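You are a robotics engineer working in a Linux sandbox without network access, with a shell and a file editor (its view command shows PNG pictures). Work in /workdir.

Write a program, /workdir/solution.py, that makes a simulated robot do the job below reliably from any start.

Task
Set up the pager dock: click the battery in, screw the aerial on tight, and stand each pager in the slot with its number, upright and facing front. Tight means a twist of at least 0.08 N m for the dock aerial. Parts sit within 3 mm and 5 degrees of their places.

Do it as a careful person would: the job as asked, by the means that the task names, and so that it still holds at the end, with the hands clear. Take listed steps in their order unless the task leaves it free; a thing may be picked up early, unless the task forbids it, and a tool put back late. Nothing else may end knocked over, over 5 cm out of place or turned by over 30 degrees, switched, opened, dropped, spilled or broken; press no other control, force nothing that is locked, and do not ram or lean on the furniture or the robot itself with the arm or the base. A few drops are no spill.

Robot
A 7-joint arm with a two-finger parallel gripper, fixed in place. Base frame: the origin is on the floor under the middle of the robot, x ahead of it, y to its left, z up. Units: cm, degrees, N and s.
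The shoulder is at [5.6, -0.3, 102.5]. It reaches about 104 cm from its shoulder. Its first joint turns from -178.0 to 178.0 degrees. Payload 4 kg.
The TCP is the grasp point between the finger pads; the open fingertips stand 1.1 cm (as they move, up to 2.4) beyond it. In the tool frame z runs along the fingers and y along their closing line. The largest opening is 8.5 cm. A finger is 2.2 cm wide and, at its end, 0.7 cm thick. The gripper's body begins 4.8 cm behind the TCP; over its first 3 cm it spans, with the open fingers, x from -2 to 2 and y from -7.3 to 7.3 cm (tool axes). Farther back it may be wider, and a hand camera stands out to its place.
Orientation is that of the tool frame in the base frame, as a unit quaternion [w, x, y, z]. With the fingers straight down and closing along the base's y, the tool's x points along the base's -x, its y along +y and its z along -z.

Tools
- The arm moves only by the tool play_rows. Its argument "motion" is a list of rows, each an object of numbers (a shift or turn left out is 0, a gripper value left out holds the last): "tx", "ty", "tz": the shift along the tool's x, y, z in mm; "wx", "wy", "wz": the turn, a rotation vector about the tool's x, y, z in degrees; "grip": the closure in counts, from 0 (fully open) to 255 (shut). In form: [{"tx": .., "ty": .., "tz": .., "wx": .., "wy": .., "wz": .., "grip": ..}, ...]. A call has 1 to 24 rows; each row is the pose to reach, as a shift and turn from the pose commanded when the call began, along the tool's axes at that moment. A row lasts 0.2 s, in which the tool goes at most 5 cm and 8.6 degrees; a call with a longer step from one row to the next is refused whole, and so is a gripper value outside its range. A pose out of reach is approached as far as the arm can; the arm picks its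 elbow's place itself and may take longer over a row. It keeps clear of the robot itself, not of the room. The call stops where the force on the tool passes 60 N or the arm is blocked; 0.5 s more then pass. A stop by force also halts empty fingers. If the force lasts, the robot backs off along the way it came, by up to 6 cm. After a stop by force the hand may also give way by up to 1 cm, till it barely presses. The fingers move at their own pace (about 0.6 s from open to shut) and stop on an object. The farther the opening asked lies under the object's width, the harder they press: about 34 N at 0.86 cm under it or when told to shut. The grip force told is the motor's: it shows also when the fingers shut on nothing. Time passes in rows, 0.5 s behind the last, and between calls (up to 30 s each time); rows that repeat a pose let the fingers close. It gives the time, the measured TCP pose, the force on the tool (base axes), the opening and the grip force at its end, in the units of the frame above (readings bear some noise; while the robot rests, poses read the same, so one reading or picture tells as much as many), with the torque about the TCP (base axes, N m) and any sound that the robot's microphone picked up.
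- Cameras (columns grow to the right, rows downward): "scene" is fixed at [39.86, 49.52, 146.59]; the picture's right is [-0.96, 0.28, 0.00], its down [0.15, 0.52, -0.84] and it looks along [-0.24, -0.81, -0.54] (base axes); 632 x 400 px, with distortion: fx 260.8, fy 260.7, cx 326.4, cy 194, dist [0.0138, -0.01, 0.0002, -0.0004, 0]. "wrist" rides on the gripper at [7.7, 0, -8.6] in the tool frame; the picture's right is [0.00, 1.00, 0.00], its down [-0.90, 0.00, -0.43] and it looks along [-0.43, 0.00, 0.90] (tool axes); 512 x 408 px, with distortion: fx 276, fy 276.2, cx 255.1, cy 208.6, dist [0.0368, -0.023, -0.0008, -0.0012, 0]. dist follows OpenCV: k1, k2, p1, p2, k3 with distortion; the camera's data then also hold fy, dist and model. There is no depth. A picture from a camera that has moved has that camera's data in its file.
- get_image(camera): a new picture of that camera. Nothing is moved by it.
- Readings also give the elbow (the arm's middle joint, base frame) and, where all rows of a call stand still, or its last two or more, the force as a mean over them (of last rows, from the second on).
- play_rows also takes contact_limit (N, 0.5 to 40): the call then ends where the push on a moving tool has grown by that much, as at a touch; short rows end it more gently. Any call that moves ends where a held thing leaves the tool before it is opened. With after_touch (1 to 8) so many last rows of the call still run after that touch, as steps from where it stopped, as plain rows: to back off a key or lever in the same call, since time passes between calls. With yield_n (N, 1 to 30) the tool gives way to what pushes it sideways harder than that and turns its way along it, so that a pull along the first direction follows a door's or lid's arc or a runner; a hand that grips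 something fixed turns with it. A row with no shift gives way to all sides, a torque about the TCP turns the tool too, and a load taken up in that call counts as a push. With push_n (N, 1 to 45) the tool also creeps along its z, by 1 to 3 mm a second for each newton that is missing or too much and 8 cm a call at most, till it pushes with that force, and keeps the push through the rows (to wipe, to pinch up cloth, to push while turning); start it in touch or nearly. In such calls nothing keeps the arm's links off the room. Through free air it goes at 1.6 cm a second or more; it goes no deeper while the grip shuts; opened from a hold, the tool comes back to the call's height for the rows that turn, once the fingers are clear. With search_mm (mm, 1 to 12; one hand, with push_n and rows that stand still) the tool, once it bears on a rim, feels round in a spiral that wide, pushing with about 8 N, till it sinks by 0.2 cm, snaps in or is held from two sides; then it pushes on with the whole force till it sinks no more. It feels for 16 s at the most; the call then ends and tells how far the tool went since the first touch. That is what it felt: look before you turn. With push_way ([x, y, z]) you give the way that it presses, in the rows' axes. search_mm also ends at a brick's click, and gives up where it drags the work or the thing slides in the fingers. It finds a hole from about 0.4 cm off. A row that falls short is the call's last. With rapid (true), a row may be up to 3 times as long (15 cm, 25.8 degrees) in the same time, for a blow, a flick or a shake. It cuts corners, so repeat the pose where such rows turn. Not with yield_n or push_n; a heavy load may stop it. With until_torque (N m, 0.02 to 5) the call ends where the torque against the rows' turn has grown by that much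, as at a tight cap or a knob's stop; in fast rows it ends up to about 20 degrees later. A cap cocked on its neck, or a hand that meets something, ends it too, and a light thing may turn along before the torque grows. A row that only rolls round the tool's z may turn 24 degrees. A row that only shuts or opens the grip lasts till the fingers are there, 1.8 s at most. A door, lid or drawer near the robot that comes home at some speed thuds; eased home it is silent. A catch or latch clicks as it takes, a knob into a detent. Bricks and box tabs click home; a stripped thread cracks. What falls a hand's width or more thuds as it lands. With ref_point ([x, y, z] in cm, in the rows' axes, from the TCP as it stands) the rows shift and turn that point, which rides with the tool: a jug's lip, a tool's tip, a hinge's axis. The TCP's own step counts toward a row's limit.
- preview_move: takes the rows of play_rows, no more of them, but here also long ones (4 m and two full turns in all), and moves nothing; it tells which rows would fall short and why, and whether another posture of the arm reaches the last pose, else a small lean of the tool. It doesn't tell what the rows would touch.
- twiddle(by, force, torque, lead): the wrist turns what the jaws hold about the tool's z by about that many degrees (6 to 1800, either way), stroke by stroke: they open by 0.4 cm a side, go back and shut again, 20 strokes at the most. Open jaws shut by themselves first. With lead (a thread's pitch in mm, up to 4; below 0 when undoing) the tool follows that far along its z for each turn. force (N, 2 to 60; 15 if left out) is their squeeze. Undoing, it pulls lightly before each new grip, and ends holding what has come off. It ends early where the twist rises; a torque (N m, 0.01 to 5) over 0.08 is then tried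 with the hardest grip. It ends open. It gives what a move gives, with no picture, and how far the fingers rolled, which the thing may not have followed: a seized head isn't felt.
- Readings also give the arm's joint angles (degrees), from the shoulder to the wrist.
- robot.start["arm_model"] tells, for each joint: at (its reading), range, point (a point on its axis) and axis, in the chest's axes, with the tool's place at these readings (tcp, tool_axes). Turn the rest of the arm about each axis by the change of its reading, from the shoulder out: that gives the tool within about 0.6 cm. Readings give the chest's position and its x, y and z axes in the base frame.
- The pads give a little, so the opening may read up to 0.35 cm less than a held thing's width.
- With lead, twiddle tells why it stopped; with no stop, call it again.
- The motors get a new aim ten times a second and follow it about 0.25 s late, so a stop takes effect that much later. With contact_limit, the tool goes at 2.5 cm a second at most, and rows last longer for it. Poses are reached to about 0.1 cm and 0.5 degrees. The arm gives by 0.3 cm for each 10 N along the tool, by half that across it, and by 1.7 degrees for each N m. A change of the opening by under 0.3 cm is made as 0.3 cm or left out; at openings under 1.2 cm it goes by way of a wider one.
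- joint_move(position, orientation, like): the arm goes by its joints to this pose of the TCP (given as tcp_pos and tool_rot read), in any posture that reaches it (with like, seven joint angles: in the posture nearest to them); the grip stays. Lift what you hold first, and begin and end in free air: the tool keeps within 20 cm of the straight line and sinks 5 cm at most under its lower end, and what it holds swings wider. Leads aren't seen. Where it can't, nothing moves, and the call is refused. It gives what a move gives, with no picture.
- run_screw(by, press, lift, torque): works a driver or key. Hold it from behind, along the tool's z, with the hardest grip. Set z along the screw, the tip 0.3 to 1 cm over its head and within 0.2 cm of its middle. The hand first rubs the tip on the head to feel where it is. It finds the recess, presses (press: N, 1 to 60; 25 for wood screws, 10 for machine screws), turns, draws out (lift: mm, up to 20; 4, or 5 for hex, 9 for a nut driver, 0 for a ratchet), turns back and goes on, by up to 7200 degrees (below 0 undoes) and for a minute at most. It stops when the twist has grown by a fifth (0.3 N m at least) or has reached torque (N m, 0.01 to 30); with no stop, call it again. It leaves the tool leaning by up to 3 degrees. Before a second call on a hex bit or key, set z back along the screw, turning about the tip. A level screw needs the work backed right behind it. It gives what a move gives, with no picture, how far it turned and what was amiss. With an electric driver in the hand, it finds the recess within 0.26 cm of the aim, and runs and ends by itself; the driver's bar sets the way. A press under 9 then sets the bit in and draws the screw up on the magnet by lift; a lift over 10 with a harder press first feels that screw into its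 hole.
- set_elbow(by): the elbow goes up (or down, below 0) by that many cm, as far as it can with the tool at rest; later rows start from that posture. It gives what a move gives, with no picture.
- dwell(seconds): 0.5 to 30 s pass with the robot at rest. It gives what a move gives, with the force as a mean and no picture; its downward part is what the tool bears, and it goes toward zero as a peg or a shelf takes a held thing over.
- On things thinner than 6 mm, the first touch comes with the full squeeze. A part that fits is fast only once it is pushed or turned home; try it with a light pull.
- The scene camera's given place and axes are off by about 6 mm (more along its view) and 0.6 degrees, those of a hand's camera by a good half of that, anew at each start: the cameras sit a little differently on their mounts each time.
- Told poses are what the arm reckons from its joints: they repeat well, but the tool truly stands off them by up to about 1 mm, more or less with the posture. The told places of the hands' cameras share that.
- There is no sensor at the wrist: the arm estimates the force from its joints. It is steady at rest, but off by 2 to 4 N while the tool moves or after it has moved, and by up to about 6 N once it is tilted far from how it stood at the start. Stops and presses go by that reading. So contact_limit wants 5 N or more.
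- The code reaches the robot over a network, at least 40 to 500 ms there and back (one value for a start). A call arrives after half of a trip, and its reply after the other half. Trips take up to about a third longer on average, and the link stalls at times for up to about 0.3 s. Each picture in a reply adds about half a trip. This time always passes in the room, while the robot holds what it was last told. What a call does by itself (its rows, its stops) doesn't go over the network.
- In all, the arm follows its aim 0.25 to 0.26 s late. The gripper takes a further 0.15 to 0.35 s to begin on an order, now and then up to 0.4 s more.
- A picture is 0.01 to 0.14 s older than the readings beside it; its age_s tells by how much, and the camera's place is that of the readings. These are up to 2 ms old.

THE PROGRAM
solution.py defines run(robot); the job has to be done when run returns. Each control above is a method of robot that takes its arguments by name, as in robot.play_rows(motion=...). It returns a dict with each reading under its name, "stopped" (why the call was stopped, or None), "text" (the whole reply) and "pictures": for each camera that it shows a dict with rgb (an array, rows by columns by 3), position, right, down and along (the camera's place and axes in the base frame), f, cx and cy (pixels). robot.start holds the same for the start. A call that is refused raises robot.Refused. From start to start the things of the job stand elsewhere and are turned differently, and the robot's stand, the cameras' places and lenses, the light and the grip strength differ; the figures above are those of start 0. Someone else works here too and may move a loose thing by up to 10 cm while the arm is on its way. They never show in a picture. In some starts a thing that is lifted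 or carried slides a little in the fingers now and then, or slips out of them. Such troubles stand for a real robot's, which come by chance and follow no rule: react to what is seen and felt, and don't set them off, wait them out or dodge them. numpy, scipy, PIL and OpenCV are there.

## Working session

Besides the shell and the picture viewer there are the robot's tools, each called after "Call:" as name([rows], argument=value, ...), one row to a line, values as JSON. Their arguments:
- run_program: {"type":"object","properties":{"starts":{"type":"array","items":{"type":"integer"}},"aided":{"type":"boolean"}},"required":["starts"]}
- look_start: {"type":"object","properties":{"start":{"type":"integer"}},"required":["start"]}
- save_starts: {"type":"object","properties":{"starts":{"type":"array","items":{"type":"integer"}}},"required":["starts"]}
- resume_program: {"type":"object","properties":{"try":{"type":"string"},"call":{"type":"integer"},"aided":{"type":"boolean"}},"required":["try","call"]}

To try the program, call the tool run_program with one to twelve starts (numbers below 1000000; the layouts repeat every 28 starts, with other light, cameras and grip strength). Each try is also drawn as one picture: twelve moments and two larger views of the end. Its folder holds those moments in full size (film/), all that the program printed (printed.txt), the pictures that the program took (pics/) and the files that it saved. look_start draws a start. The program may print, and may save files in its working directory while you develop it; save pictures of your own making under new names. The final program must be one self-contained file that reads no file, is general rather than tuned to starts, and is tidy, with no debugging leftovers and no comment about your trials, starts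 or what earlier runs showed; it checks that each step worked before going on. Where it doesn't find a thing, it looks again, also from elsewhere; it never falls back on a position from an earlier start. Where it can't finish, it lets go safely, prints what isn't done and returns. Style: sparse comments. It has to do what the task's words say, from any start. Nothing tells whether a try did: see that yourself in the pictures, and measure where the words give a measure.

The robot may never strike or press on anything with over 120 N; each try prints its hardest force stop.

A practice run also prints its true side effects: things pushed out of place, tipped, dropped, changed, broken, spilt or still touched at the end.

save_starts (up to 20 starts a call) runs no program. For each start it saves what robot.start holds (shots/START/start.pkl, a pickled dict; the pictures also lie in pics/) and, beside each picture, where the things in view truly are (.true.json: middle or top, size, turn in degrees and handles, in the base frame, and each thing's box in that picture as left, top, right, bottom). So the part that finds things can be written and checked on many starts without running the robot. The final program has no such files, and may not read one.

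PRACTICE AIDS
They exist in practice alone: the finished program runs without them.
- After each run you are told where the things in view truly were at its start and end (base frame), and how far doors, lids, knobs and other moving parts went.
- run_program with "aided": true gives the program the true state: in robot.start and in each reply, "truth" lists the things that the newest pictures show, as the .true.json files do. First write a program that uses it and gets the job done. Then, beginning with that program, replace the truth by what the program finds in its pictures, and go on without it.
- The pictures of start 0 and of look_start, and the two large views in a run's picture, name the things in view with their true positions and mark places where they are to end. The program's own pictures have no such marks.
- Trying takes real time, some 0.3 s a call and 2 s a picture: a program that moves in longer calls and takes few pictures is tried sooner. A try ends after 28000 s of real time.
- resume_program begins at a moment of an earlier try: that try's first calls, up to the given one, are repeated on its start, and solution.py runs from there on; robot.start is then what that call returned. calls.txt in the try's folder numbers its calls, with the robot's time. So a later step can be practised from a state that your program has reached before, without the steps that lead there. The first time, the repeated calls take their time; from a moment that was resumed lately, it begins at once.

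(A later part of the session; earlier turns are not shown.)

```bash
cd /workdir && ls . src dev && wc -l src/* dev/*.py && cat src/a_geom.py src/b_arm.py
```

```text
.:
dev
pics
runs
shots
solution.py
src
start0
tab.py

dev:
arm0.py
base0.py
cal.pkl
cal2.pkl
cam.py
clutter.pkl
collect.py
faces.pkl
fitdock.py
fitfing.py
kin.py
lib.py
mk.sh
mont.py
plan_all.py
show.py
stands.py
t.py
tail.py
x1.py
x2.py
x3.py
x4.py

src:
a_geom.py
b_arm.py
c_view.py
d_parts.py
e_find.py
f_robot.py
g_world.py
h_job.py
  116 src/a_geom.py
   91 src/b_arm.py
  161 src/c_view.py
  112 src/d_parts.py
  243 src/e_find.py
   69 src/f_robot.py
  201 src/g_world.py
  278 src/h_job.py
   38 dev/arm0.py
   39 dev/base0.py
   17 dev/cam.py
   47 dev/collect.py
   51 dev/fitdock.py
   41 dev/fitfing.py
   56 dev/kin.py
   77 dev/lib.py
    8 dev/mont.py
   32 dev/plan_all.py
   16 dev/show.py
   14 dev/stands.py
   19 dev/t.py
   26 dev/tail.py
   18 dev/x1.py
    4 dev/x2.py
   34 dev/x3.py
   21 dev/x4.py
 1829 total
"""Sets up the pager dock: battery, aerial, then the eight pagers. Units: cm, degrees, N."""
import copy
import functools
import itertools
from collections import namedtuple

import cv2
import numpy as np
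from scipy import ndimage
from scipy.optimize import linear_sum_assignment
from scipy.spatial import cKDTree
from scipy.spatial.transform import Rotation

UP = np.array([0.0, 0.0, 1.0])


class Trouble(Exception):
    """A step didn't work."""


# ---------------------------------------------------------------- poses

def pose(R=np.eye(3), p=(0, 0, 0)):
    T = np.eye(4)
    T[:3, :3], T[:3, 3] = R, p
    return T


def shift(x=0.0, y=0.0, z=0.0):
    return pose(p=(x, y, z))


def turn(x=0.0, y=0.0, z=0.0):
    return pose(Rotation.from_rotvec([x, y, z], degrees=True).as_matrix())


def nudge(v):
    """The pose of a shift (cm) and a rotation vector (degrees)."""
    return shift(*v[:3]) @ turn(*v[3:6])


def offset(A, B):
    """The shift and rotation vector that take A to B, in A's axes."""
    D = inv(A) @ B
    return np.r_[D[:3, 3], Rotation.from_matrix(D[:3, :3]).as_rotvec(degrees=True)]


def apart(A, B):
    v = offset(A, B)
    return np.linalg.norm(v[:3]), np.linalg.norm(v[3:])


def inv(T):
    return np.linalg.inv(T)


def apply(T, X):
    return np.asarray(X, float) @ np.swapaxes(T[..., :3, :3], -1, -2) + (T[:3, 3] if T.ndim == 2 else T[..., None, :3, 3])


def raised(T, h):
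    return shift(z=h) @ T


def heading(v):
    return np.degrees(np.arctan2(v[1], v[0]))


def wrap(a):
    return (a + 180) % 360 - 180


def unit(v):
    return v / np.maximum(np.linalg.norm(v, axis=-1, keepdims=True), 1e-9)


def box(x, y, z):
    """A box from its three ranges, as its pose and half sizes."""
    r = np.array([x, y, z], float)
    return shift(*r.mean(1)), np.abs(r[:, 1] - r[:, 0]) / 2


def placed(T, boxes):
    return [(T @ B, h) for B, h in boxes]


def skin(boxes, step):
    """Points on the faces of boxes."""
    out = []
    for B, h in boxes:
        g = np.stack(np.meshgrid(*[np.linspace(-a, a, int(np.ceil(2 * a / step)) + 1) for a in h]), -1).reshape(-1, 3)
        out.append(apply(B, g[(np.abs(g) > h - 1e-6).any(1)]))
    return np.concatenate(out)


def box_distance(X, boxes):
    d = np.full(X.shape[:-1], np.inf)
    for B, h in boxes:
        e = np.abs((X - B[:3, 3]) @ B[:3, :3]) - h
        d = np.minimum(d, np.sqrt((np.maximum(e, 0) ** 2).sum(-1)) + np.minimum(e.max(-1), 0))
    return d


def hidden(eye, X, boxes):
    """Which points lie behind any of the boxes, seen from the eye."""
    out = np.zeros(len(X), bool)
    for B, h in boxes:
        o = (eye - B[:3, 3]) @ B[:3, :3]
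        d = (X - eye) @ B[:3, :3]
        d = np.where(np.abs(d) < 1e-9, 1e-9, d)
        a, b = (-h - o) / d, (h - o) / d
        near, far = np.minimum(a, b).max(1), np.maximum(a, b).min(1)
        out |= (near < far) & (far > 0) & (near < 1)
    return out


# ---------------------------------------------------------------- the arm and its hand

FULL_OPEN = 8.5
HAND_DOWN = pose([[0, 1, 0], [1, 0, 0], [0, 0, -1]])  # fingers down, closing along x, camera towards +y
HAND_BODY = [box((-2, 2), (-4.3, 4.3), (-8, -4.8)), box((-3.8, 3.8), (-4.3, 4.3), (-16, -8)),
             box((3.8, 10.2), (-2.3, 2.3), (-12.6, -10)), box((6.4, 9.4), (-2.3, 2.3), (-10, -8.1)),
             box((-5.5, -3.8), (-2, 2), (-12.4, -8.3)), box((3.8, 8.2), (-4.8, 4.8), (-18, -14.5))]


def tip_reach(width):
    """How far the fingertips stand beyond the TCP."""
    return 1.1 + 0.93 * (np.sqrt(5.715 ** 2 - (width / 2 - 0.5) ** 2) - 4.31)


def finger_boxes(width):
    w, t = width / 2, tip_reach(width)
    return [box((-1.1, 1.1), (s * w, s * (w + thick)), (t - a, t - b))
            for s in (-1, 1) for thick, a, b in ((0.75, 0.8, 0), (1.4, 4.2, 0.8))]


def knuckle_boxes(width):
    w, t = width / 2, tip_reach(width)
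    return [b for s in (-1, 1) for b in (box((-2, 2), (s * max(w - 1, 0), s * (w + 3.1)), (-4.8, t - 4.2)),
                                         box((-1.7, 1.7), (s * 4.3, s * max(w + 3.1, 6.6)), (-9.5, -4.8)))]


class Kinematics:
    SWIVELS = np.array([0, 12, -12, 25, -25, 40, -40, 60, -60])

    def __init__(self, start):
        model, C = start["arm_model"], np.array(start["chest axes"]).T
        self.zero = np.array(model["at"])
        self.low, self.high = np.array(model["range"]).T
        self.points = np.array(model["point"]) @ C.T + start["chest position"]
        self.axes = unit(np.array(model["axis"]) @ C.T)
        self.tool = pose(Rotation.from_matrix(C @ np.array(model["tool_axes"]).T).as_matrix(),
                         C @ model["tcp"] + start["chest position"])
        self.shoulder = self.points[1]
        self.wrist = apply(inv(self.tool), self.points[5]) * UP

    def forward(self, q):
        """Tool poses, joint places and joint axes for rows of joint angles."""
        q = np.atleast_2d(q)
        R, t = np.tile(np.eye(3), (len(q), 1, 1)), np.zeros((len(q), 3))
        P, A = np.empty((2, len(q), 7, 3))
        for i, a in enumerate(np.radians(q - self.zero).T):
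            P[:, i], A[:, i] = R @ self.points[i] + t, R @ self.axes[i]
            K = np.cross(np.eye(3), self.axes[i])
            R = R @ (np.eye(3) + np.sin(a)[:, None, None] * K + (1 - np.cos(a))[:, None, None] * (K @ K))
            t = P[:, i] - R @ self.points[i]
        T = np.tile(np.eye(4), (len(q), 1, 1))
        T[:, :3, :3], T[:, :3, 3] = R, t
        return T @ self.tool, P, A

    def postures(self, T):
        """Elbow-up joint angles for each pose, and how awkward each is (inf: out of reach)."""
        T = np.repeat(np.reshape(T, (-1, 4, 4)), len(self.SWIVELS), 0)
        goal = T[:, :3, :3] @ self.wrist + T[:, :3, 3]
        q = np.zeros((len(T), 7))
        q[:, 0], q[:, 1], q[:, 3] = heading((goal - self.points[0]).T), 15, 90
        q[:, 2] = np.resize(self.SWIVELS, len(T))
        free = [0, 1, 3]
        for _ in range(10):
            T0, P, A = self.forward(q)
            miss = goal - P[:, 5]
            J = np.cross(A[:, free], P[:, 5:6] - P[:, free])
            step = np.linalg.solve(J @ J.transpose(0, 2, 1) + 2 * np.eye(3), J @ miss[..., None])[..., 0]
            q[:, free] += np.clip(np.degrees(step), -25, 25)
            q[:, 3] = np.clip(q[:, 3], 5, 170)
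        T0, P, A = self.forward(q)
        B = np.stack([np.cross(A[:, 5], A[:, 4]), A[:, 5], A[:, 4]], -1)
        M = B.transpose(0, 2, 1) @ T[:, :3, :3] @ T0[:, :3, :3].transpose(0, 2, 1) @ B
        q[:, 4:] = np.degrees([np.arctan2(M[:, 1, 2], M[:, 0, 2]), np.arccos(np.clip(M[:, 2, 2], -1, 1)),
                               np.arctan2(M[:, 2, 1], -M[:, 2, 0])]).T
        q = wrap(np.stack([q, q * [1, 1, 1, 1, 1, -1, 1] + [0, 0, 0, 0, 180, 0, 180]], 1))
        room = np.minimum(q - self.low, self.high - q)
        cost = (np.abs(q[..., 2]) / 60 + np.abs(q[..., 4]) / 150 + np.maximum(0, 1 - np.abs(q[..., 5]) / 22) * 2
                + (np.maximum(0, 1 - room / [20, 20, 20, 12, 30, 15, 25]) ** 2).sum(-1) * 3
                + np.maximum(0, 1 - q[..., 3] / 35) * 3)
        cost[(room.min(-1) < 3) | (np.linalg.norm(goal - P[:, 5], axis=1) > 0.2)[:, None]] = np.inf
        n = 2 * len(self.SWIVELS)
        return q.reshape(-1, n, 7), cost.reshape(-1, n)

    def links(self, q):
        """Tool poses, and points along the middle of the arm's links."""
        T, P, _ = self.forward(q)
        flange = T[:, :3, 3] - 17 * T[:, :3, 2]
        spans = ((P[:, 1], P[:, 3], 8), (P[:, 3], P[:, 5], 8), (P[:, 5], flange, 5))
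        return T, np.concatenate([np.linspace(a, b, n, axis=1) for a, b, n in spans], 1)
```

```bash
cd /workdir && cat src/c_view.py src/d_parts.py
```

```text
# ---------------------------------------------------------------- pictures and edge fitting

GREY, RED, BLUE, YELLOW = range(4)
CHANNELS = np.array([[0.3, 0.5, 0.2], [1, -1, 0], [-1, 0, 1], [0.5, 0.5, -1]], np.float32)


class View:
    """A picture with its camera's pose, and the boxes (the hand) that stand in its way."""

    def __init__(self, picture, mount=np.eye(4), blockers=(), tool=None):
        self.rgb = np.asarray(picture["rgb"])[..., :3]
        self.told = pose(np.array([picture["right"], picture["down"], picture["along"]]).T, picture["position"])
        self.cam, self.blockers, self.tool = self.told @ mount, list(blockers), tool
        self.K = np.array([[picture["f"], 0, picture["cx"]], [0, picture.get("fy", picture["f"]), picture["cy"]], [0, 0, 1]])
        self.dist = np.array(picture.get("dist", np.zeros(5)), float)
        level = np.percentile(self.rgb[::4, ::4, 1], 75) + 5
        self.colour = cv2.GaussianBlur(self.rgb.astype(np.float32) / np.float32(level), (0, 0), 0.6)
        self.layers = self.colour @ CHANNELS.T

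    @property
    def eye(self):
        return self.cam[:3, 3]

    def unblocked(self):
        twin = copy.copy(self)
        twin.blockers = []
        return twin

    def project(self, X, cam=None):
        cam = self.cam if cam is None else cam
        Y = (X - cam[:3, 3]) @ cam[:3, :3]
        x, y = np.clip(np.moveaxis(Y[..., :2] / np.maximum(Y[..., 2:], 1e-3), -1, 0), -1.6, 1.6)
        k1, k2, p1, p2, k3 = self.dist
        r = np.minimum(x * x + y * y, 2.2)
        g = 1 + r * (k1 + r * (k2 + r * k3))
        uv = np.stack([x * g + 2 * p1 * x * y + p2 * (r + 2 * x * x), y * g + p1 * (r + 2 * y * y) + 2 * p2 * x * y], -1)
        return np.where(Y[..., 2:] > 1, uv * np.diag(self.K)[:2] + self.K[:2, 2], -999.0)

    def rays(self, uv):
        xy = cv2.undistortPoints(np.reshape(uv, (-1, 1, 2)).astype(float), self.K, self.dist)[:, 0]
        return unit(np.c_[xy, np.ones(len(xy))] @ self.cam[:3, :3].T)

    def on_level(self, uv, z):
        d = self.rays(uv)
        return self.eye + d * (z - self.eye[2]) / np.minimum(d[:, 2:], -1e-3)

    def inside(self, uv, margin=2):
        return ((uv >= margin) & (uv <= np.array(self.rgb.shape[1::-1]) - 1 - margin)).all(-1)

    def sees(self, X, others=()):
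        return self.inside(self.project(X)) & ~hidden(self.eye, X, self.blockers + list(others))

    def sample(self, image, uv):
        uv = uv.astype(np.float32)
        return cv2.remap(image, uv[..., 0], uv[..., 1], cv2.INTER_LINEAR, borderMode=cv2.BORDER_REPLICATE)

    def patch(self, T, xs, ys, image=None):
        """The picture laid flat on the x-y plane of T."""
        X = np.stack([*np.meshgrid(xs, ys), np.zeros((len(ys), len(xs)))], -1)
        return self.sample(self.layers if image is None else image, self.project(apply(T, X)))


def outline(corners, channel, sign, step=0.3, inset=0.2):
    """Edge samples round a polygon; the channel is higher (sign 1) or lower (sign -1) within."""
    corners, rows = np.array(corners, float), []
    for a, b in zip(corners, np.roll(corners, -1, 0)):
        t, length = unit(b - a), np.linalg.norm(b - a)
        inward = corners.mean(0) - a
        inward = sign * unit(inward - t * (inward @ t))
        for s in np.linspace(inset, length - inset, max(2, int(length / step))):
            rows.append(np.r_[a + s * t, t, inward, channel])
    return np.array(rows)


def rectangle(x, y, z):
    return [(x[0], y[0], z), (x[1], y[0], z), (x[1], y[1], z), (x[0], y[1], z)]


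def ring(radius, z, n, phase=0.0):
    a = np.radians(phase + np.arange(n) * 360 / n)
    return np.c_[radius * np.cos(a), radius * np.sin(a), np.full(n, z)]


class Shape:
    """Printed edges (marks), and edges (rims) that show only where the solids stand out from what is behind."""

    def __init__(self, marks=None, rims=None, solids=(), sign=-1):
        self.marks, self.rims = [np.zeros((0, 10)) if e is None else e for e in (marks, rims)]
        self.edges, self.solids, self.sign = np.r_[self.marks, self.rims], list(solids), sign

    def visible(self, view, T, others):
        """The indices of the edge samples to be seen, with their pixels and normals towards the high side."""
        E = self.edges
        X = apply(T, E[:, :3])
        uv = view.project(X)
        along = unit(view.project(X + 0.05 * E[:, 3:6] @ T[:3, :3].T) - uv)
        normal = along[:, ::-1] * [1, -1]
        side = ((view.project(X + 0.05 * E[:, 6:9] @ T[:3, :3].T) - uv) * normal).sum(1)
        solids = placed(T, self.solids)
        keep = view.inside(uv, 4) & ~hidden(view.eye, X + 0.12 * unit(view.eye - X), solids + view.blockers + list(others))
        rim = np.flatnonzero(keep & (np.arange(len(E)) >= len(self.marks)))
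        if len(rim):
            beside = uv[rim] + np.array([0.4, 2, -0.4, -2])[:, None, None] * normal[rim]
            solid = hidden(view.eye, view.eye + 500 * view.rays(beside), solids + list(others)).reshape(2, 2, -1).sum(1)
            side[rim] = self.sign * np.fix((solid[0] - solid[1]) / 2)
        index = np.flatnonzero(keep & (side != 0))
        return index, uv[index], normal[index] * np.sign(side[index])[:, None]


def match_edges(view, shape, T, reach, others=()):
    """For each edge sample in view: its index, the pixel of the picture's edge, its normal and its strength."""
    index, uv, normal = shape.visible(view, T, others)
    if not len(index):
        return index, uv, normal, np.zeros(0)
    s = np.arange(-reach - 1.5, reach + 1.6, 0.5)
    rows = np.arange(len(index))
    line = uv[:, None] + s[:, None] * normal[:, None]
    profile = sum(view.sample(view.layers, line + k * (normal[:, ::-1] * [1, -1])[:, None]) for k in (-1, 0, 1)) / 3
    profile = profile[rows, :, shape.edges[index, 9].astype(int)]
    slope, s = profile[:, 4:] - profile[:, :-4], s[2:-2]
    peak = (slope[:, 1:-1] >= slope[:, :-2]) & (slope[:, 1:-1] > slope[:, 2:])
    merit = np.sqrt(np.maximum(slope[:, 1:-1], 0)) * peak * (1 - 0.5 * (s[1:-1] / reach) ** 2)
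    k = merit.argmax(1) + 1
    a, b, c = slope[rows, k - 1], slope[rows, k], slope[rows, k + 1]
    at = s[k] + 0.5 * np.clip(0.5 * (c - a) / np.maximum(2 * b - a - c, 1e-6), -1, 1)
    return index, uv + at[:, None] * normal, normal, np.where(merit.max(1) > 0, b, 0)


def fit(jobs, slack, reaches=(6, 4, 3, 2, 2)):
    """Fits parameters so that shapes meet the pictures' edges.

    A job is (view, shape, other solids, function from the parameters to the shape's and the camera's pose).
    Gives the parameters and the share of the edge samples that then agree.
    """
    slack = np.array(slack, float)
    v, share = np.zeros(len(slack)), 0.0
    for reach in reaches:
        found = []
        for view, shape, others, poses in jobs:
            T, cam = poses(v)
            index, uv, normal, strength = match_edges(view, shape, view.cam @ inv(cam) @ T, reach, others)
            found.append((view, poses, shape.edges[index, :3], uv, normal, np.clip(strength / 0.05 - 0.5, 0, 1)))
        trust = np.concatenate([f[-1] for f in found])
        if trust.sum() < 8:
            return v, 0.0

        def misses(v):
            return np.concatenate([((view.project(apply(poses(v)[0], X), poses(v)[1]) - uv) * normal).sum(1)
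                                   for view, poses, X, uv, normal, _ in found])

        r = misses(v)
        J = np.stack([(misses(v + e) - r) / 0.01 for e in 0.01 * np.eye(len(v))], 1)
        step = np.zeros(len(v))
        for scale in np.geomspace(reach, max(reach / 5, 0.45), 6):
            w = trust / (1 + ((r + J @ step) / scale) ** 2) ** 2
            step = np.linalg.solve(J.T @ (J * w[:, None]) + np.diag(slack ** -2), -J.T @ (w * r) - v / slack ** 2)
        v = v + step
        share = float(np.mean((np.abs(r + J @ step) < 1.0) * trust))
    return v, share


# ---------------------------------------------------------------- the parts' shapes

PLATE_TOP, SLEEVE_TOP, BAY_TOP = 2.2, 4.4, 2.9
SLOTS = {n + 1: (3.6 if n >= 4 else -3.6, -7.78 + 3.4 * (n % 4)) for n in range(8)}
BAY, STUD = (-3.0, 7.54), (5.5, 7.73)
DOCK_BOXES = [box((-9, 9), (-10, 10), (0, PLATE_TOP)), box((-6.2, -1), (-8.85, 3.5), (0, SLEEVE_TOP)),
              box((1, 6.2), (-8.85, 3.5), (0, SLEEVE_TOP)), box((-6.1, 0.1), (5.4, 9.7), (0, BAY_TOP)),
              box((5.1, 5.9), (7.3, 8.1), (0, 3.4))]
PAGER_BOXES = [box((-2.25, 2.25), (-4.6, 4.6), (-0.75, 0.75))]  # y towards the top end, z out of the face
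BATTERY_BOXES = [box((-2.75, 2.75), (-1.75, 1.75), (-1.1, 1.1))]  # x along the lettering
AERIAL_BOXES = [box((-1.05, 1.05), (-1.05, 1.05), (0, 2)), box((-0.5, 0.5), (-0.5, 0.5), (2, 7))]
AERIAL_LYING = shift(z=1.09) @ turn(x=-97)  # on its side, the tip towards +y
LABEL = np.array(rectangle((-1.65, 1.65), (-0.27, 3.08), 0.75))
RED_BAR = np.array(rectangle((-1.83, 1.83), (3.48, 4.16), 0.75))
DIGITS = """
....:++... ..::+++:.. ..:+++:... ...:++++.. .:++++++.. ...:+++:.. .:++++++:. ..::+++...
...:##+... ..+####+:. .:+####+.. ...+###+.. .:#####+.. ..+####+.. .:######:. ..+####+..
..:###+... .:##++##:. .:##++##.. ...+###+.. .:##+:::.. .:+#++##:. .:+++###:. .:##++##:.
..:+##+... .:##::##+. .:#+::##:. ..:####+.. .:##:::... .:##::++:. ....:+#+.. .:##::##:.
....+#+... .:#+::##:. ..::.+##:. ..:#++#+.. .:##+++:.. .:##:.::.. ....:##+.. .:##::##:.
....+#+... .:::::##:. ....+##+.. ..+#:+#+.. .:#####+.. .:##+++:.. ....+##:.. .:+####+..
....+#+... ....:+#+:. ....+##+.. ..+#:+#+.. .:++:+##:. .:#####+:. ...:+#+... ..+####+..
....+#+... ....:##:.. ....:+#+:. .:#+:+#+.. ..::.:##:. .:##++##:. ...:##:... .:##++##:.
....+#+... ...:##+... .:::.:##:. .:#+.+#+.. .:::.:##:. .:##::##:. ...+##:... .:##::##:.
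....+#+... ..:+#+.... .+#+::##:. .+##+###:. .:#+::##:. .:##::##+. ...+#+.... .:##::##:.
....+#+:.. ..+##:.... .:#+::##:. .+######+. .:##::##:. .:##::##:. ..:##+.... .:##::##:.
....+#+... .:###+++:. .:##++#+:. .::::+##:. .:##+##+:. .:+##+##:. ..:##:.... .:######:.
....+#+... .:######:. .:+####:.. .....+#+.. ..+####:.. ..+####+.. ..+##:.... ..+####+..
....:++... .:::++++:. ..::+::... .....:+:.. ...::::... ...::::... ..:+:..... ...:++:...
"""


def standardised(a):
    a = np.ravel(a) - np.mean(a)
    return a / (np.linalg.norm(a) + 1e-6)


DIGIT_INK = np.array([standardised([".:+#".index(c) for row in DIGITS.split()[n::8] for c in row]) for n in range(8)])


def rim(corners, channel=GREY, step=0.5):
    return outline(corners, channel, 0, step, inset=0.3)


def dock_shape():
    rims, solids = [], []
    for (x, y), a, b, wall, top in ([(c, 2.58, 1.06, 0.27, SLEEVE_TOP) for c in SLOTS.values()]
                                    + [(BAY, 3.12, 2.12, 0.31, BAY_TOP)]):
        z = (PLATE_TOP, top)
        for s in (-1, 1):
            solids += [box((x + s * a, x + s * (a - wall)), (y - b, y + b), z),
                       box((x - a, x + a), (y + s * b, y + s * (b - wall)), z)]
        rims += [rim(rectangle((x - a + w, x + a - w), (y - b + w, y + b - w), h)) for w in (0, wall) for h in z]
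    return Shape(outline(ring(0.77, 2.45, 6, 30) + [*STUD, 0], YELLOW, 1), np.concatenate(rims), solids)


def block_rims(half, channel, step):
    x, y, z = half
    sides = [[(-x, s, -z), (x, s, -z), (x, s, z), (-x, s, z)] for s in (-y, y)]
    rims = np.concatenate([rim(c, channel, step) for c in sides + [rectangle((-x, x), (-y, y), s) for s in (-z, z)]])
    return np.unique(np.round(rims[:, :3], 3), axis=0, return_index=True)[1], rims


def block_shape(boxes, channel, sign, rounding, marks=None):
    index, rims = block_rims(boxes[0][1] - rounding, channel, 0.3)
    return Shape(marks, rims[index], [(boxes[0][0], boxes[0][1] - rounding)], sign)


def finger_shape():
    rows = []
    for s in (-1, 1):
        y = s * (FULL_OPEN / 2 + 0.043)
        rows += [(-1.1, y, z, 0, 0, 1, -1, 0, 0, GREY) for z in np.linspace(-2.4, 0.5, 20)]
        rows += [(x, y, 1.16, 1, 0, 0, 0, 0, 1, GREY) for x in np.linspace(-0.5, 0.5, 10)]
        rows += [(0.865, y + s * k, 1.16, 0, 1, 0, 0, 0, 1, GREY) for k in np.linspace(0.2, 0.55, 6)]
    return Shape(np.array(rows))


def aerial_shape(view, T):
    """The aerial's outline as this view sees it."""
    eye = apply(inv(T), view.eye)
    facing, rows = heading(eye), []

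    def add(r, z, angle, limb):
        out = np.array([np.cos(np.radians(angle)), np.sin(np.radians(angle)), 0])
        rows.append(np.r_[r * out + z * UP, UP if limb else np.cross(UP, out), out, GREY])

    for r, z in [(1.08, z) for z in np.arange(0.2, 1.9, 0.2)] + [(0.63 - 0.034 * z, z) for z in np.arange(2.3, 6.7, 0.2)]:
        for s in (-1, 1):
            add(r, z, facing + s * np.degrees(np.arccos(min(r / np.hypot(*eye[:2]), 1))), True)
    for r, z, top in ((1.08, 0, False), (1.08, 2, True), (0.38, 6.95, True)):
        far = (eye[2] > z) == top
        for a in np.linspace(-72, 72, 13 if r > 1 else 5):
            add(r, z, facing + a + 180 * far, False)
    E = np.array(rows)
    beyond = eye + 3 * (E[:, :3] - eye)
    on_base = E[:, 2] < 2.01
    covered = np.where(on_base, hidden(eye, beyond, [(AERIAL_BOXES[1][0], AERIAL_BOXES[1][1] + [0.2, 0.2, -0.1])]),
                       hidden(eye, beyond, [(AERIAL_BOXES[0][0], AERIAL_BOXES[0][1] + 0.15)]))
    return Shape(E[~covered])


DOCK = dock_shape()
FINGERS = finger_shape()
BATTERY = block_shape(BATTERY_BOXES, BLUE, 1, 0.02)
PAGER_FACE = Shape(np.concatenate(
    [outline(LABEL, GREY, 1, 0.2), outline(RED_BAR, RED, 1, 0.25)]
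    + [outline(rectangle((s * 0.5, s * 0.93), (-4.4, -3.8), 0.75), YELLOW, 1, 0.15, 0.13) for s in (-1, 1)]),
    solids=PAGER_BOXES)
PAGER_BLOCK = block_shape(PAGER_BOXES, GREY, -1, 0.05)
```

```bash
cd /workdir && cat src/e_find.py src/f_robot.py
```

```text
# ---------------------------------------------------------------- finding things in pictures

FLAT = (1.0, 1.0, 0, 0, 0, 5)
FREE = (1.0, 1.0, 1.0, 15, 15, 10)


def refine(views, shape, T, slack=FLAT, reaches=(4, 3, 2, 2), others=(), axes=None):
    """Fits a thing's pose, moving it along the given axes (the room's, if none) about its origin."""
    A = pose(np.eye(3) if axes is None else axes[:3, :3], T[:3, 3])
    used = np.flatnonzero(slack)
    spread, rest = np.eye(6)[used], inv(A) @ T

    def moved(v):
        return A @ nudge(v @ spread) @ rest

    jobs = [(w, shape(w, T) if callable(shape) else shape, others, lambda v, w=w: (moved(v), w.cam))
            for w in views if w.inside(w.project(T[:3, 3]), -60)]
    v, share = fit(jobs, np.array(slack)[used], reaches) if jobs else (np.zeros(len(used)), 0.0)
    return moved(v), share


def label_corners(view):
    """The corners of every white label with a red bar above it."""
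    grey, found = view.layers[..., GREY], []
    bar = np.float32([[(x, 3.82) for x in np.linspace(-1.4, 1.4, 7)], [(x, 1.4) for x in (-1.3, 1.3, -1.2, 1.2, -1.1, 1.1, 1.3)]])
    for level in (0.6, 0.45, 0.8, 0.3, 1.0, 1.2, 0.2):
        for c in cv2.findContours((grey > level).astype(np.uint8), cv2.RETR_LIST, cv2.CHAIN_APPROX_SIMPLE)[0]:
            area = cv2.contourArea(c, oriented=True)
            if not 130 < -area < 40000:
                continue
            hull = cv2.convexHull(c, clockwise=True)
            quad = cv2.approxPolyDP(hull, 0.045 * cv2.arcLength(hull, True), True)[:, 0].astype(np.float32)
            if len(quad) != 4 or not 0.7 < -area / cv2.contourArea(quad) < 1.35:
                continue
            if any(np.linalg.norm(quad.mean(0) - q.mean(0)) < 4 for q in found):
                continue
            redness = []
            for k in range(4):
                H = cv2.getPerspectiveTransform(np.float32(LABEL[:, :2]), np.roll(quad, k, 0))
                c = view.sample(view.colour, cv2.perspectiveTransform(bar, H))
                red = np.median((c[..., 0] - c[..., 1]) / (c[..., 0] + 0.08), 1)
                redness.append(red[0] - red[1])
            if max(redness) > 0.13:
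                found.append(np.roll(quad, np.argmax(redness), 0))
    return found


def label_poses(view, quad):
    _, turns, shifts, _ = cv2.solvePnPGeneric(LABEL - 0.75 * UP, quad.astype(float), view.K, view.dist, flags=cv2.SOLVEPNP_IPPE)
    return [view.cam @ pose(cv2.Rodrigues(r)[0], t.ravel()) @ shift(z=-0.75) for r, t in zip(turns, shifts)]


def read_digit(view, T):
    """How well each of the digits 1 to 8 matches a pager's label."""
    ink = view.patch(T @ shift(z=0.75), np.linspace(-0.9, 0.9, 10), np.linspace(2.7, 0.1, 14))[..., GREY]
    return DIGIT_INK @ standardised(-ink)


def find_pagers(view, table=None):
    """The pose and digit match of each pager whose label shows."""
    found = []
    for quad in label_corners(view):
        T, share = None, 0.0
        if table is not None:
            X = view.on_level(quad, table + 1.5)
            if np.abs(np.linalg.norm(X - np.roll(X, 1, 0), axis=1) - 3.2).max() < 0.7:
                up = X[2] + X[3] - X[0] - X[1] + np.cross(UP, X[1] + X[2] - X[0] - X[3])
                T, share = refine([view], PAGER_FACE, shift(*X.mean(0)) @ turn(z=heading(up) - 90) @ shift(*-LABEL.mean(0)))
        if share < 0.75:
            for start in label_poses(view, quad):
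                loose, agree = refine([view], PAGER_FACE, start, (3, 3, 3, 20, 20, 20), (4, 3, 3, 2, 2))
                if agree > share + 0.15 * (T is not None and table is not None):
                    T, share = loose, agree
        if share > 0.55 and view.sees(apply(T, LABEL * [0.6, 1, 1])).all():
            digits = read_digit(view, T)
            if digits.max() > 0.65:
                found.append((T, digits))
    return found


def find_dock(view, table):
    """The dock's pose by its plan view, or None."""
    res, size = 0.5, 180
    plan = np.ones((46, 42, 2), np.float32) * np.float32([0.85, 0.9])
    x, y = np.meshgrid((np.arange(42) - 20.5) * res, (np.arange(46) - 22.5) * res)
    plan[(np.abs(x) < 9) & (np.abs(y) < 10)] = (1, 0)
    for cx, cy, a, b, shade in [(*c, 2.7, 1.3, 0.4) for c in SLOTS.values()] + [(*BAY, 3.2, 2.2, 0.5), (*BAY, 2.6, 1.6, 0.9)]:
        plan[(np.abs(x - cx) < a) & (np.abs(y - cy) < b), 0] = shade
    plan[np.hypot(x - STUD[0], y - STUD[1]) < 0.8] = (0.6, 1.5)
    centre = view.on_level(view.K[:2, 2] * [1, 0.8], table + 3)[0]
    axis = (np.arange(size) - (size - 1) / 2) * res
    layers = np.dstack([view.layers[..., GREY], 4 * view.layers[..., YELLOW]]).clip(-1, 1.3)
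    guesses = []
    for yaw in range(0, 360, 5):
        T = shift(*centre) @ turn(z=yaw)
        match = cv2.matchTemplate(view.patch(T, axis, axis, layers), plan, cv2.TM_CCOEFF_NORMED)
        _, score, _, (i, j) = cv2.minMaxLoc(match)
        guesses.append((score, T @ shift(axis[i] + 20.5 * res, axis[j] + 22.5 * res, -3)))
    score, T = max(guesses, key=lambda g: g[0])
    if score < 0.45:
        return None
    T, share = max((refine([view], DOCK, T @ shift(y=dy), (2, 2, 2, 0, 0, 5), (7, 5, 4, 3, 2, 2)) for dy in (0, -1.2, 1.2)),
                   key=lambda f: f[1])
    return T if share > 0.5 and view.sees(apply(T, [(*STUD, 3), (*BAY, 3), (0, -4, 4)])).all() else None


def calibrate(views, dock, mount):
    """The hand camera's true mounting and the dock's pose, from the dock's and the open fingers' edges."""
    def camera(w, v):
        return w.told @ mount @ nudge(v[:6])

    def dock_at(v):
        return dock @ shift(*v[6:9]) @ turn(z=v[9])

    jobs = [(w, DOCK, (), lambda v, w=w: (dock_at(v), camera(w, v))) for w in views]
    jobs += [(w.unblocked(), FINGERS, (), lambda v, w=w: (w.tool, camera(w, v))) for w in views]
    v, share = fit(jobs, [0.4] * 6 + [1, 1, 1, 2], (7, 5, 4, 3, 2, 2, 2))
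    return mount @ nudge(v[:6]), dock_at(v), share


def blobs(mask, least):
    n, labels, stats, _ = cv2.connectedComponentsWithStats(mask.astype(np.uint8))
    return [np.argwhere(labels == k)[:, ::-1].astype(float) for k in range(1, n) if stats[k, cv2.CC_STAT_AREA] >= least]


def covered(view, boxes, grow=2):
    """The pixels that these boxes cover."""
    mask = np.zeros(view.rgb.shape[:2], np.uint8)
    for B, h in boxes:
        uv = view.project(apply(B, np.array(list(itertools.product((-1, 1), repeat=3))) * h))
        if (uv > -999).all():
            cv2.fillConvexPoly(mask, cv2.convexHull(np.round(uv).astype(np.int32)), 1)
    return cv2.dilate(mask, np.ones((2 * grow + 1,) * 2, np.uint8)) > 0


def seen_size(view, pixels, z):
    """The middle of a blob at height z, and its area across the line of sight."""
    X = view.on_level(pixels.mean(0), z)[0]
    depth = (X - view.eye) @ view.cam[:3, 2]
    return X, len(pixels) * (depth / view.K[0, 0]) ** 2 * depth / np.linalg.norm(X - view.eye)


def distinct(guesses, gap):
    kept = []
    for T in guesses:
        if not any(d < gap and a < 30 for d, a in (apart(T, K) for K in kept)):
            kept.append(T)
    return kept


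def lettering(views, T):
    """Above 0 where the battery's large lettering lies on its +z face the right way round, below 0 if turned about."""
    contrast = []
    for w in views:
        if unit(w.eye - T[:3, 3]) @ T[:3, 2] > 0.4 and w.sees(apply(T, rectangle((-2, 2), (-1, 1), 1.1))).all():
            c = w.patch(T @ shift(z=1.1), np.linspace(-2, 2, 25), np.array([0.5, 0.3, -0.3, -0.5]), w.colour)
            pale = (c[..., 0] / (c[..., 2] + 0.02)).mean(1)
            contrast.append(pale[:2].mean() - pale[2:].mean())
    return np.median(contrast) if contrast else 0.0


def find_battery(views, table, others):
    """The battery's pose as it lies on the table, or None."""
    spots = []
    for w in views:
        c = w.colour
        mask = (c[..., 2] - c[..., 0] > 0.3 * c[..., 2] + 0.03) & ~covered(w, w.blockers)
        for pixels in blobs(cv2.morphologyEx(mask.astype(np.uint8), cv2.MORPH_CLOSE, np.ones((7, 7))), 120):
            X, area = seen_size(w, pixels, table + 1.3)
            if 9 < area < 34:
                spots.append((w, shift(X[0], X[1], table)))
    best = (None, 0.6)
    for spot in distinct([T for _, T in spots], 1.5):
        first = next(w for w, T in spots if T is spot)
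        for rest in (shift(z=1.1), shift(z=1.75) @ turn(x=90), shift(z=2.75) @ turn(y=90)):
            T, share = max((refine([first], BATTERY, spot @ turn(z=a) @ rest, (1, 1, 0, 0, 0, 20), (8, 6, 4, 2), others)
                            for a in range(0, 180, 30)), key=lambda f: f[1])
            if share > 0.5:
                best = max(best, refine(views, BATTERY, T, others=others), key=lambda f: f[1])
            if share > 0.8:
                break
    if best[0] is None:
        return None
    return max((best[0] @ turn(*v) for v in ((0, 0, 0), (0, 0, 180), (180, 0, 0), (0, 180, 0))), key=lambda T: lettering(views, T))


def find_aerial(views, table, others):
    """The aerial's pose as it stands or lies on the table, or None."""
    guesses = []
    for w in views:
        grey = w.layers[..., GREY]
        mask = (grey < 0.55 * cv2.morphologyEx(grey, cv2.MORPH_CLOSE, np.ones((61, 61)))) & ~covered(w, w.blockers + others, 3)
        for pixels in blobs(mask, 80):
            X, area = seen_size(w, pixels, table + 1.5)
            if not 2.5 < area < 16:
                continue
            inner = np.zeros(mask.shape, np.uint8)
            inner[pixels[:, 1].astype(int), pixels[:, 0].astype(int)] = 1
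            _, depth, _, thickest = cv2.minMaxLoc(cv2.distanceTransform(inner, cv2.DIST_L2, 5))
            base = w.on_level(np.array(thickest, float), table + 1.05)[0]
            if not 0.6 < depth * ((base - w.eye) @ w.cam[:3, 2]) / w.K[0, 0] < 1.6:
                continue
            tip = w.on_level(pixels[np.linalg.norm(pixels - thickest, axis=1).argmax()], table + 0.5)[0]
            spot = shift(base[0], base[1], table)
            guesses.append((w, spot))
            if 4.5 < np.linalg.norm(tip - base) < 7.5:
                guesses.append((w, spot @ turn(z=heading(tip - base) - 90) @ shift(y=-1.1) @ AERIAL_LYING))
    rough = [refine([w], aerial_shape, T, (1, 1, 0, 0, 0, 8 * (T[2, 2] < 0.5)), (5, 3, 2), others) for w, T in guesses]
    best = (None, 0.6)
    for T in distinct([T for T, share in sorted(rough, key=lambda f: -f[1]) if share > 0.55], 1)[:6]:
        best = max(best, refine(views, aerial_shape, T, (1, 1, 0, 0, 0, 5 * (T[2, 2] < 0.5)), others=others), key=lambda f: f[1])
    return best[0]


def standing_points(a, b, table, known):
    """Points above the table that two views, a sideways step apart, agree on."""
    K, size = a.K, a.rgb.shape[1::-1]
    right = unit(b.eye - a.eye)
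    down = unit(np.cross(a.cam[:3, 2], right))
    R = np.c_[right, down, np.cross(right, down)]
    flat, free = [], []
    for w in (a, b):
        maps = cv2.initUndistortRectifyMap(K, w.dist, R.T @ w.cam[:3, :3], K, size, cv2.CV_32FC1)
        flat.append(np.pad(cv2.remap(np.uint8(np.clip(w.colour * 170, 0, 255)), *maps, cv2.INTER_LINEAR), ((0, 0), (128, 0), (0, 0))))
        free.append(cv2.remap(np.uint8(~covered(w, w.blockers + known, 5)), *maps, cv2.INTER_NEAREST) > 0)
    matcher = cv2.StereoSGBM_create(0, 128, 7, P1=600, P2=4000, disp12MaxDiff=1, uniquenessRatio=15, speckleWindowSize=120, speckleRange=1)
    shifts = matcher.compute(*flat)[:, 128:] / 16
    left, right = [f[:, 128:].astype(np.float32).mean(2) for f in flat]
    v, u = np.mgrid[:size[1], :size[0]].astype(np.float32)
    there = np.float32(u - shifts)
    other = cv2.remap(right, there, v, cv2.INTER_LINEAR)

    def spread(p, q):
        return cv2.blur(p * q, (9, 9)) - cv2.blur(p, (9, 9)) * cv2.blur(q, (9, 9))

    agree = spread(left, other) / np.sqrt(np.maximum(spread(left, left) * spread(other, other), 1))
    good = ((shifts > 5) & (agree > 0.9) & (np.abs(cv2.Sobel(left, cv2.CV_32F, 1, 0)) > 25) & free[0] & (there > 6)
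            & (u < size[0] - 6) & (cv2.remap(np.uint8(free[1]), there, v, cv2.INTER_NEAREST) > 0))
    depth = K[0, 0] * np.linalg.norm(b.eye - a.eye) / shifts[good]
    X = a.eye + (np.c_[u[good], v[good], np.ones(len(depth))] @ inv(K).T * depth[:, None]) @ R.T
    return X[(X[:, 2] > table + 2) & (depth < 70)]


# ---------------------------------------------------------------- the robot's controls

def between(A, B, s):
    v = offset(A, B)
    return A @ nudge(v * s)


def route_poses(route, step, swing):
    """Poses along straight legs, at most step (cm) and swing (degrees) apart, without the first."""
    out = []
    for A, B in zip(route, route[1:]):
        d, a = apart(A, B)
        n = max(1, int(np.ceil(max(d / step, a / swing) - 1e-6)))
        out += [between(A, B, (k + 1) / n) for k in range(n)]
    return out


class Arm:
    def __init__(self, robot):
        self.robot, self.kin, self.mount = robot, Kinematics(robot.start), np.eye(4)
        self.note(robot.start)
        self.lens = inv(self.T) @ View(robot.start["pictures"]["wrist"]).told

    def note(self, reply, goal=None):
        """Takes in a reply; tells whether the goal was reached. The aim is the pose that rows count from."""
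        w, x, y, z = reply["tool_rot"]
        self.T = pose(Rotation.from_quat([x, y, z, w]).as_matrix(), reply["tcp_pos"])
        self.q, self.width, self.reply = np.array(reply["joint angles"]), reply["width"], reply
        reached = goal is not None and not reply.get("stopped") and np.less(apart(self.T, goal), (0.5, 2)).all()
        self.aim = between(goal, self.T, 0.4) if reached else self.T
        return reached

    def look(self):
        view = View(self.robot.get_image(camera="wrist")["pictures"]["wrist"], self.mount)
        self.T = view.tool = view.told @ inv(self.lens)
        hand = finger_boxes(self.width) + knuckle_boxes(self.width) + HAND_BODY[:1]
        view.blockers = placed(self.T, [(B, h + 0.2) for B, h in hand])
        return view

    def rows(self, poses):
        keys = ("tx", "ty", "tz", "wx", "wy", "wz")
        return [dict(zip(keys, (offset(self.aim, P) * [10, 10, 10, 1, 1, 1]).tolist())) for P in poses]

    def reaches(self, route):
        poses = route_poses([self.aim, *route], 100, 100)
        return not self.robot.preview_move(motion=self.rows(poses)).get("would fall short")

    def glide(self, *route, step=2.0, swing=6.0, **options):
        """Goes along straight legs; tells whether the last pose was reached."""
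        poses = route_poses([self.aim, *route], step, swing)
        pieces = np.array_split(np.array(poses), -(-len(poses) // 24))
        return all(self.note(self.robot.play_rows(motion=self.rows(piece), **options), piece[-1]) for piece in pieces)

    def grip(self, width):
        counts = int(round(np.clip(255 * (1 - width / FULL_OPEN), 0, 255)))
        self.note(self.robot.play_rows(motion=[{"grip": counts}]), self.aim)

    def press(self, force, seconds, **options):
        """Pushes straight down."""
        self.note(self.robot.play_rows(motion=[{}] * int(5 * seconds), push_n=force, push_way=(-self.aim[2, :3]).tolist(), **options))

    def swing_to(self, T, like):
        x, y, z, w = Rotation.from_matrix(T[:3, :3]).as_quat()
        try:
            return self.note(self.robot.joint_move(position=T[:3, 3].tolist(), orientation=[w, x, y, z], like=like.tolist()), T)
        except self.robot.Refused:
            return False
```

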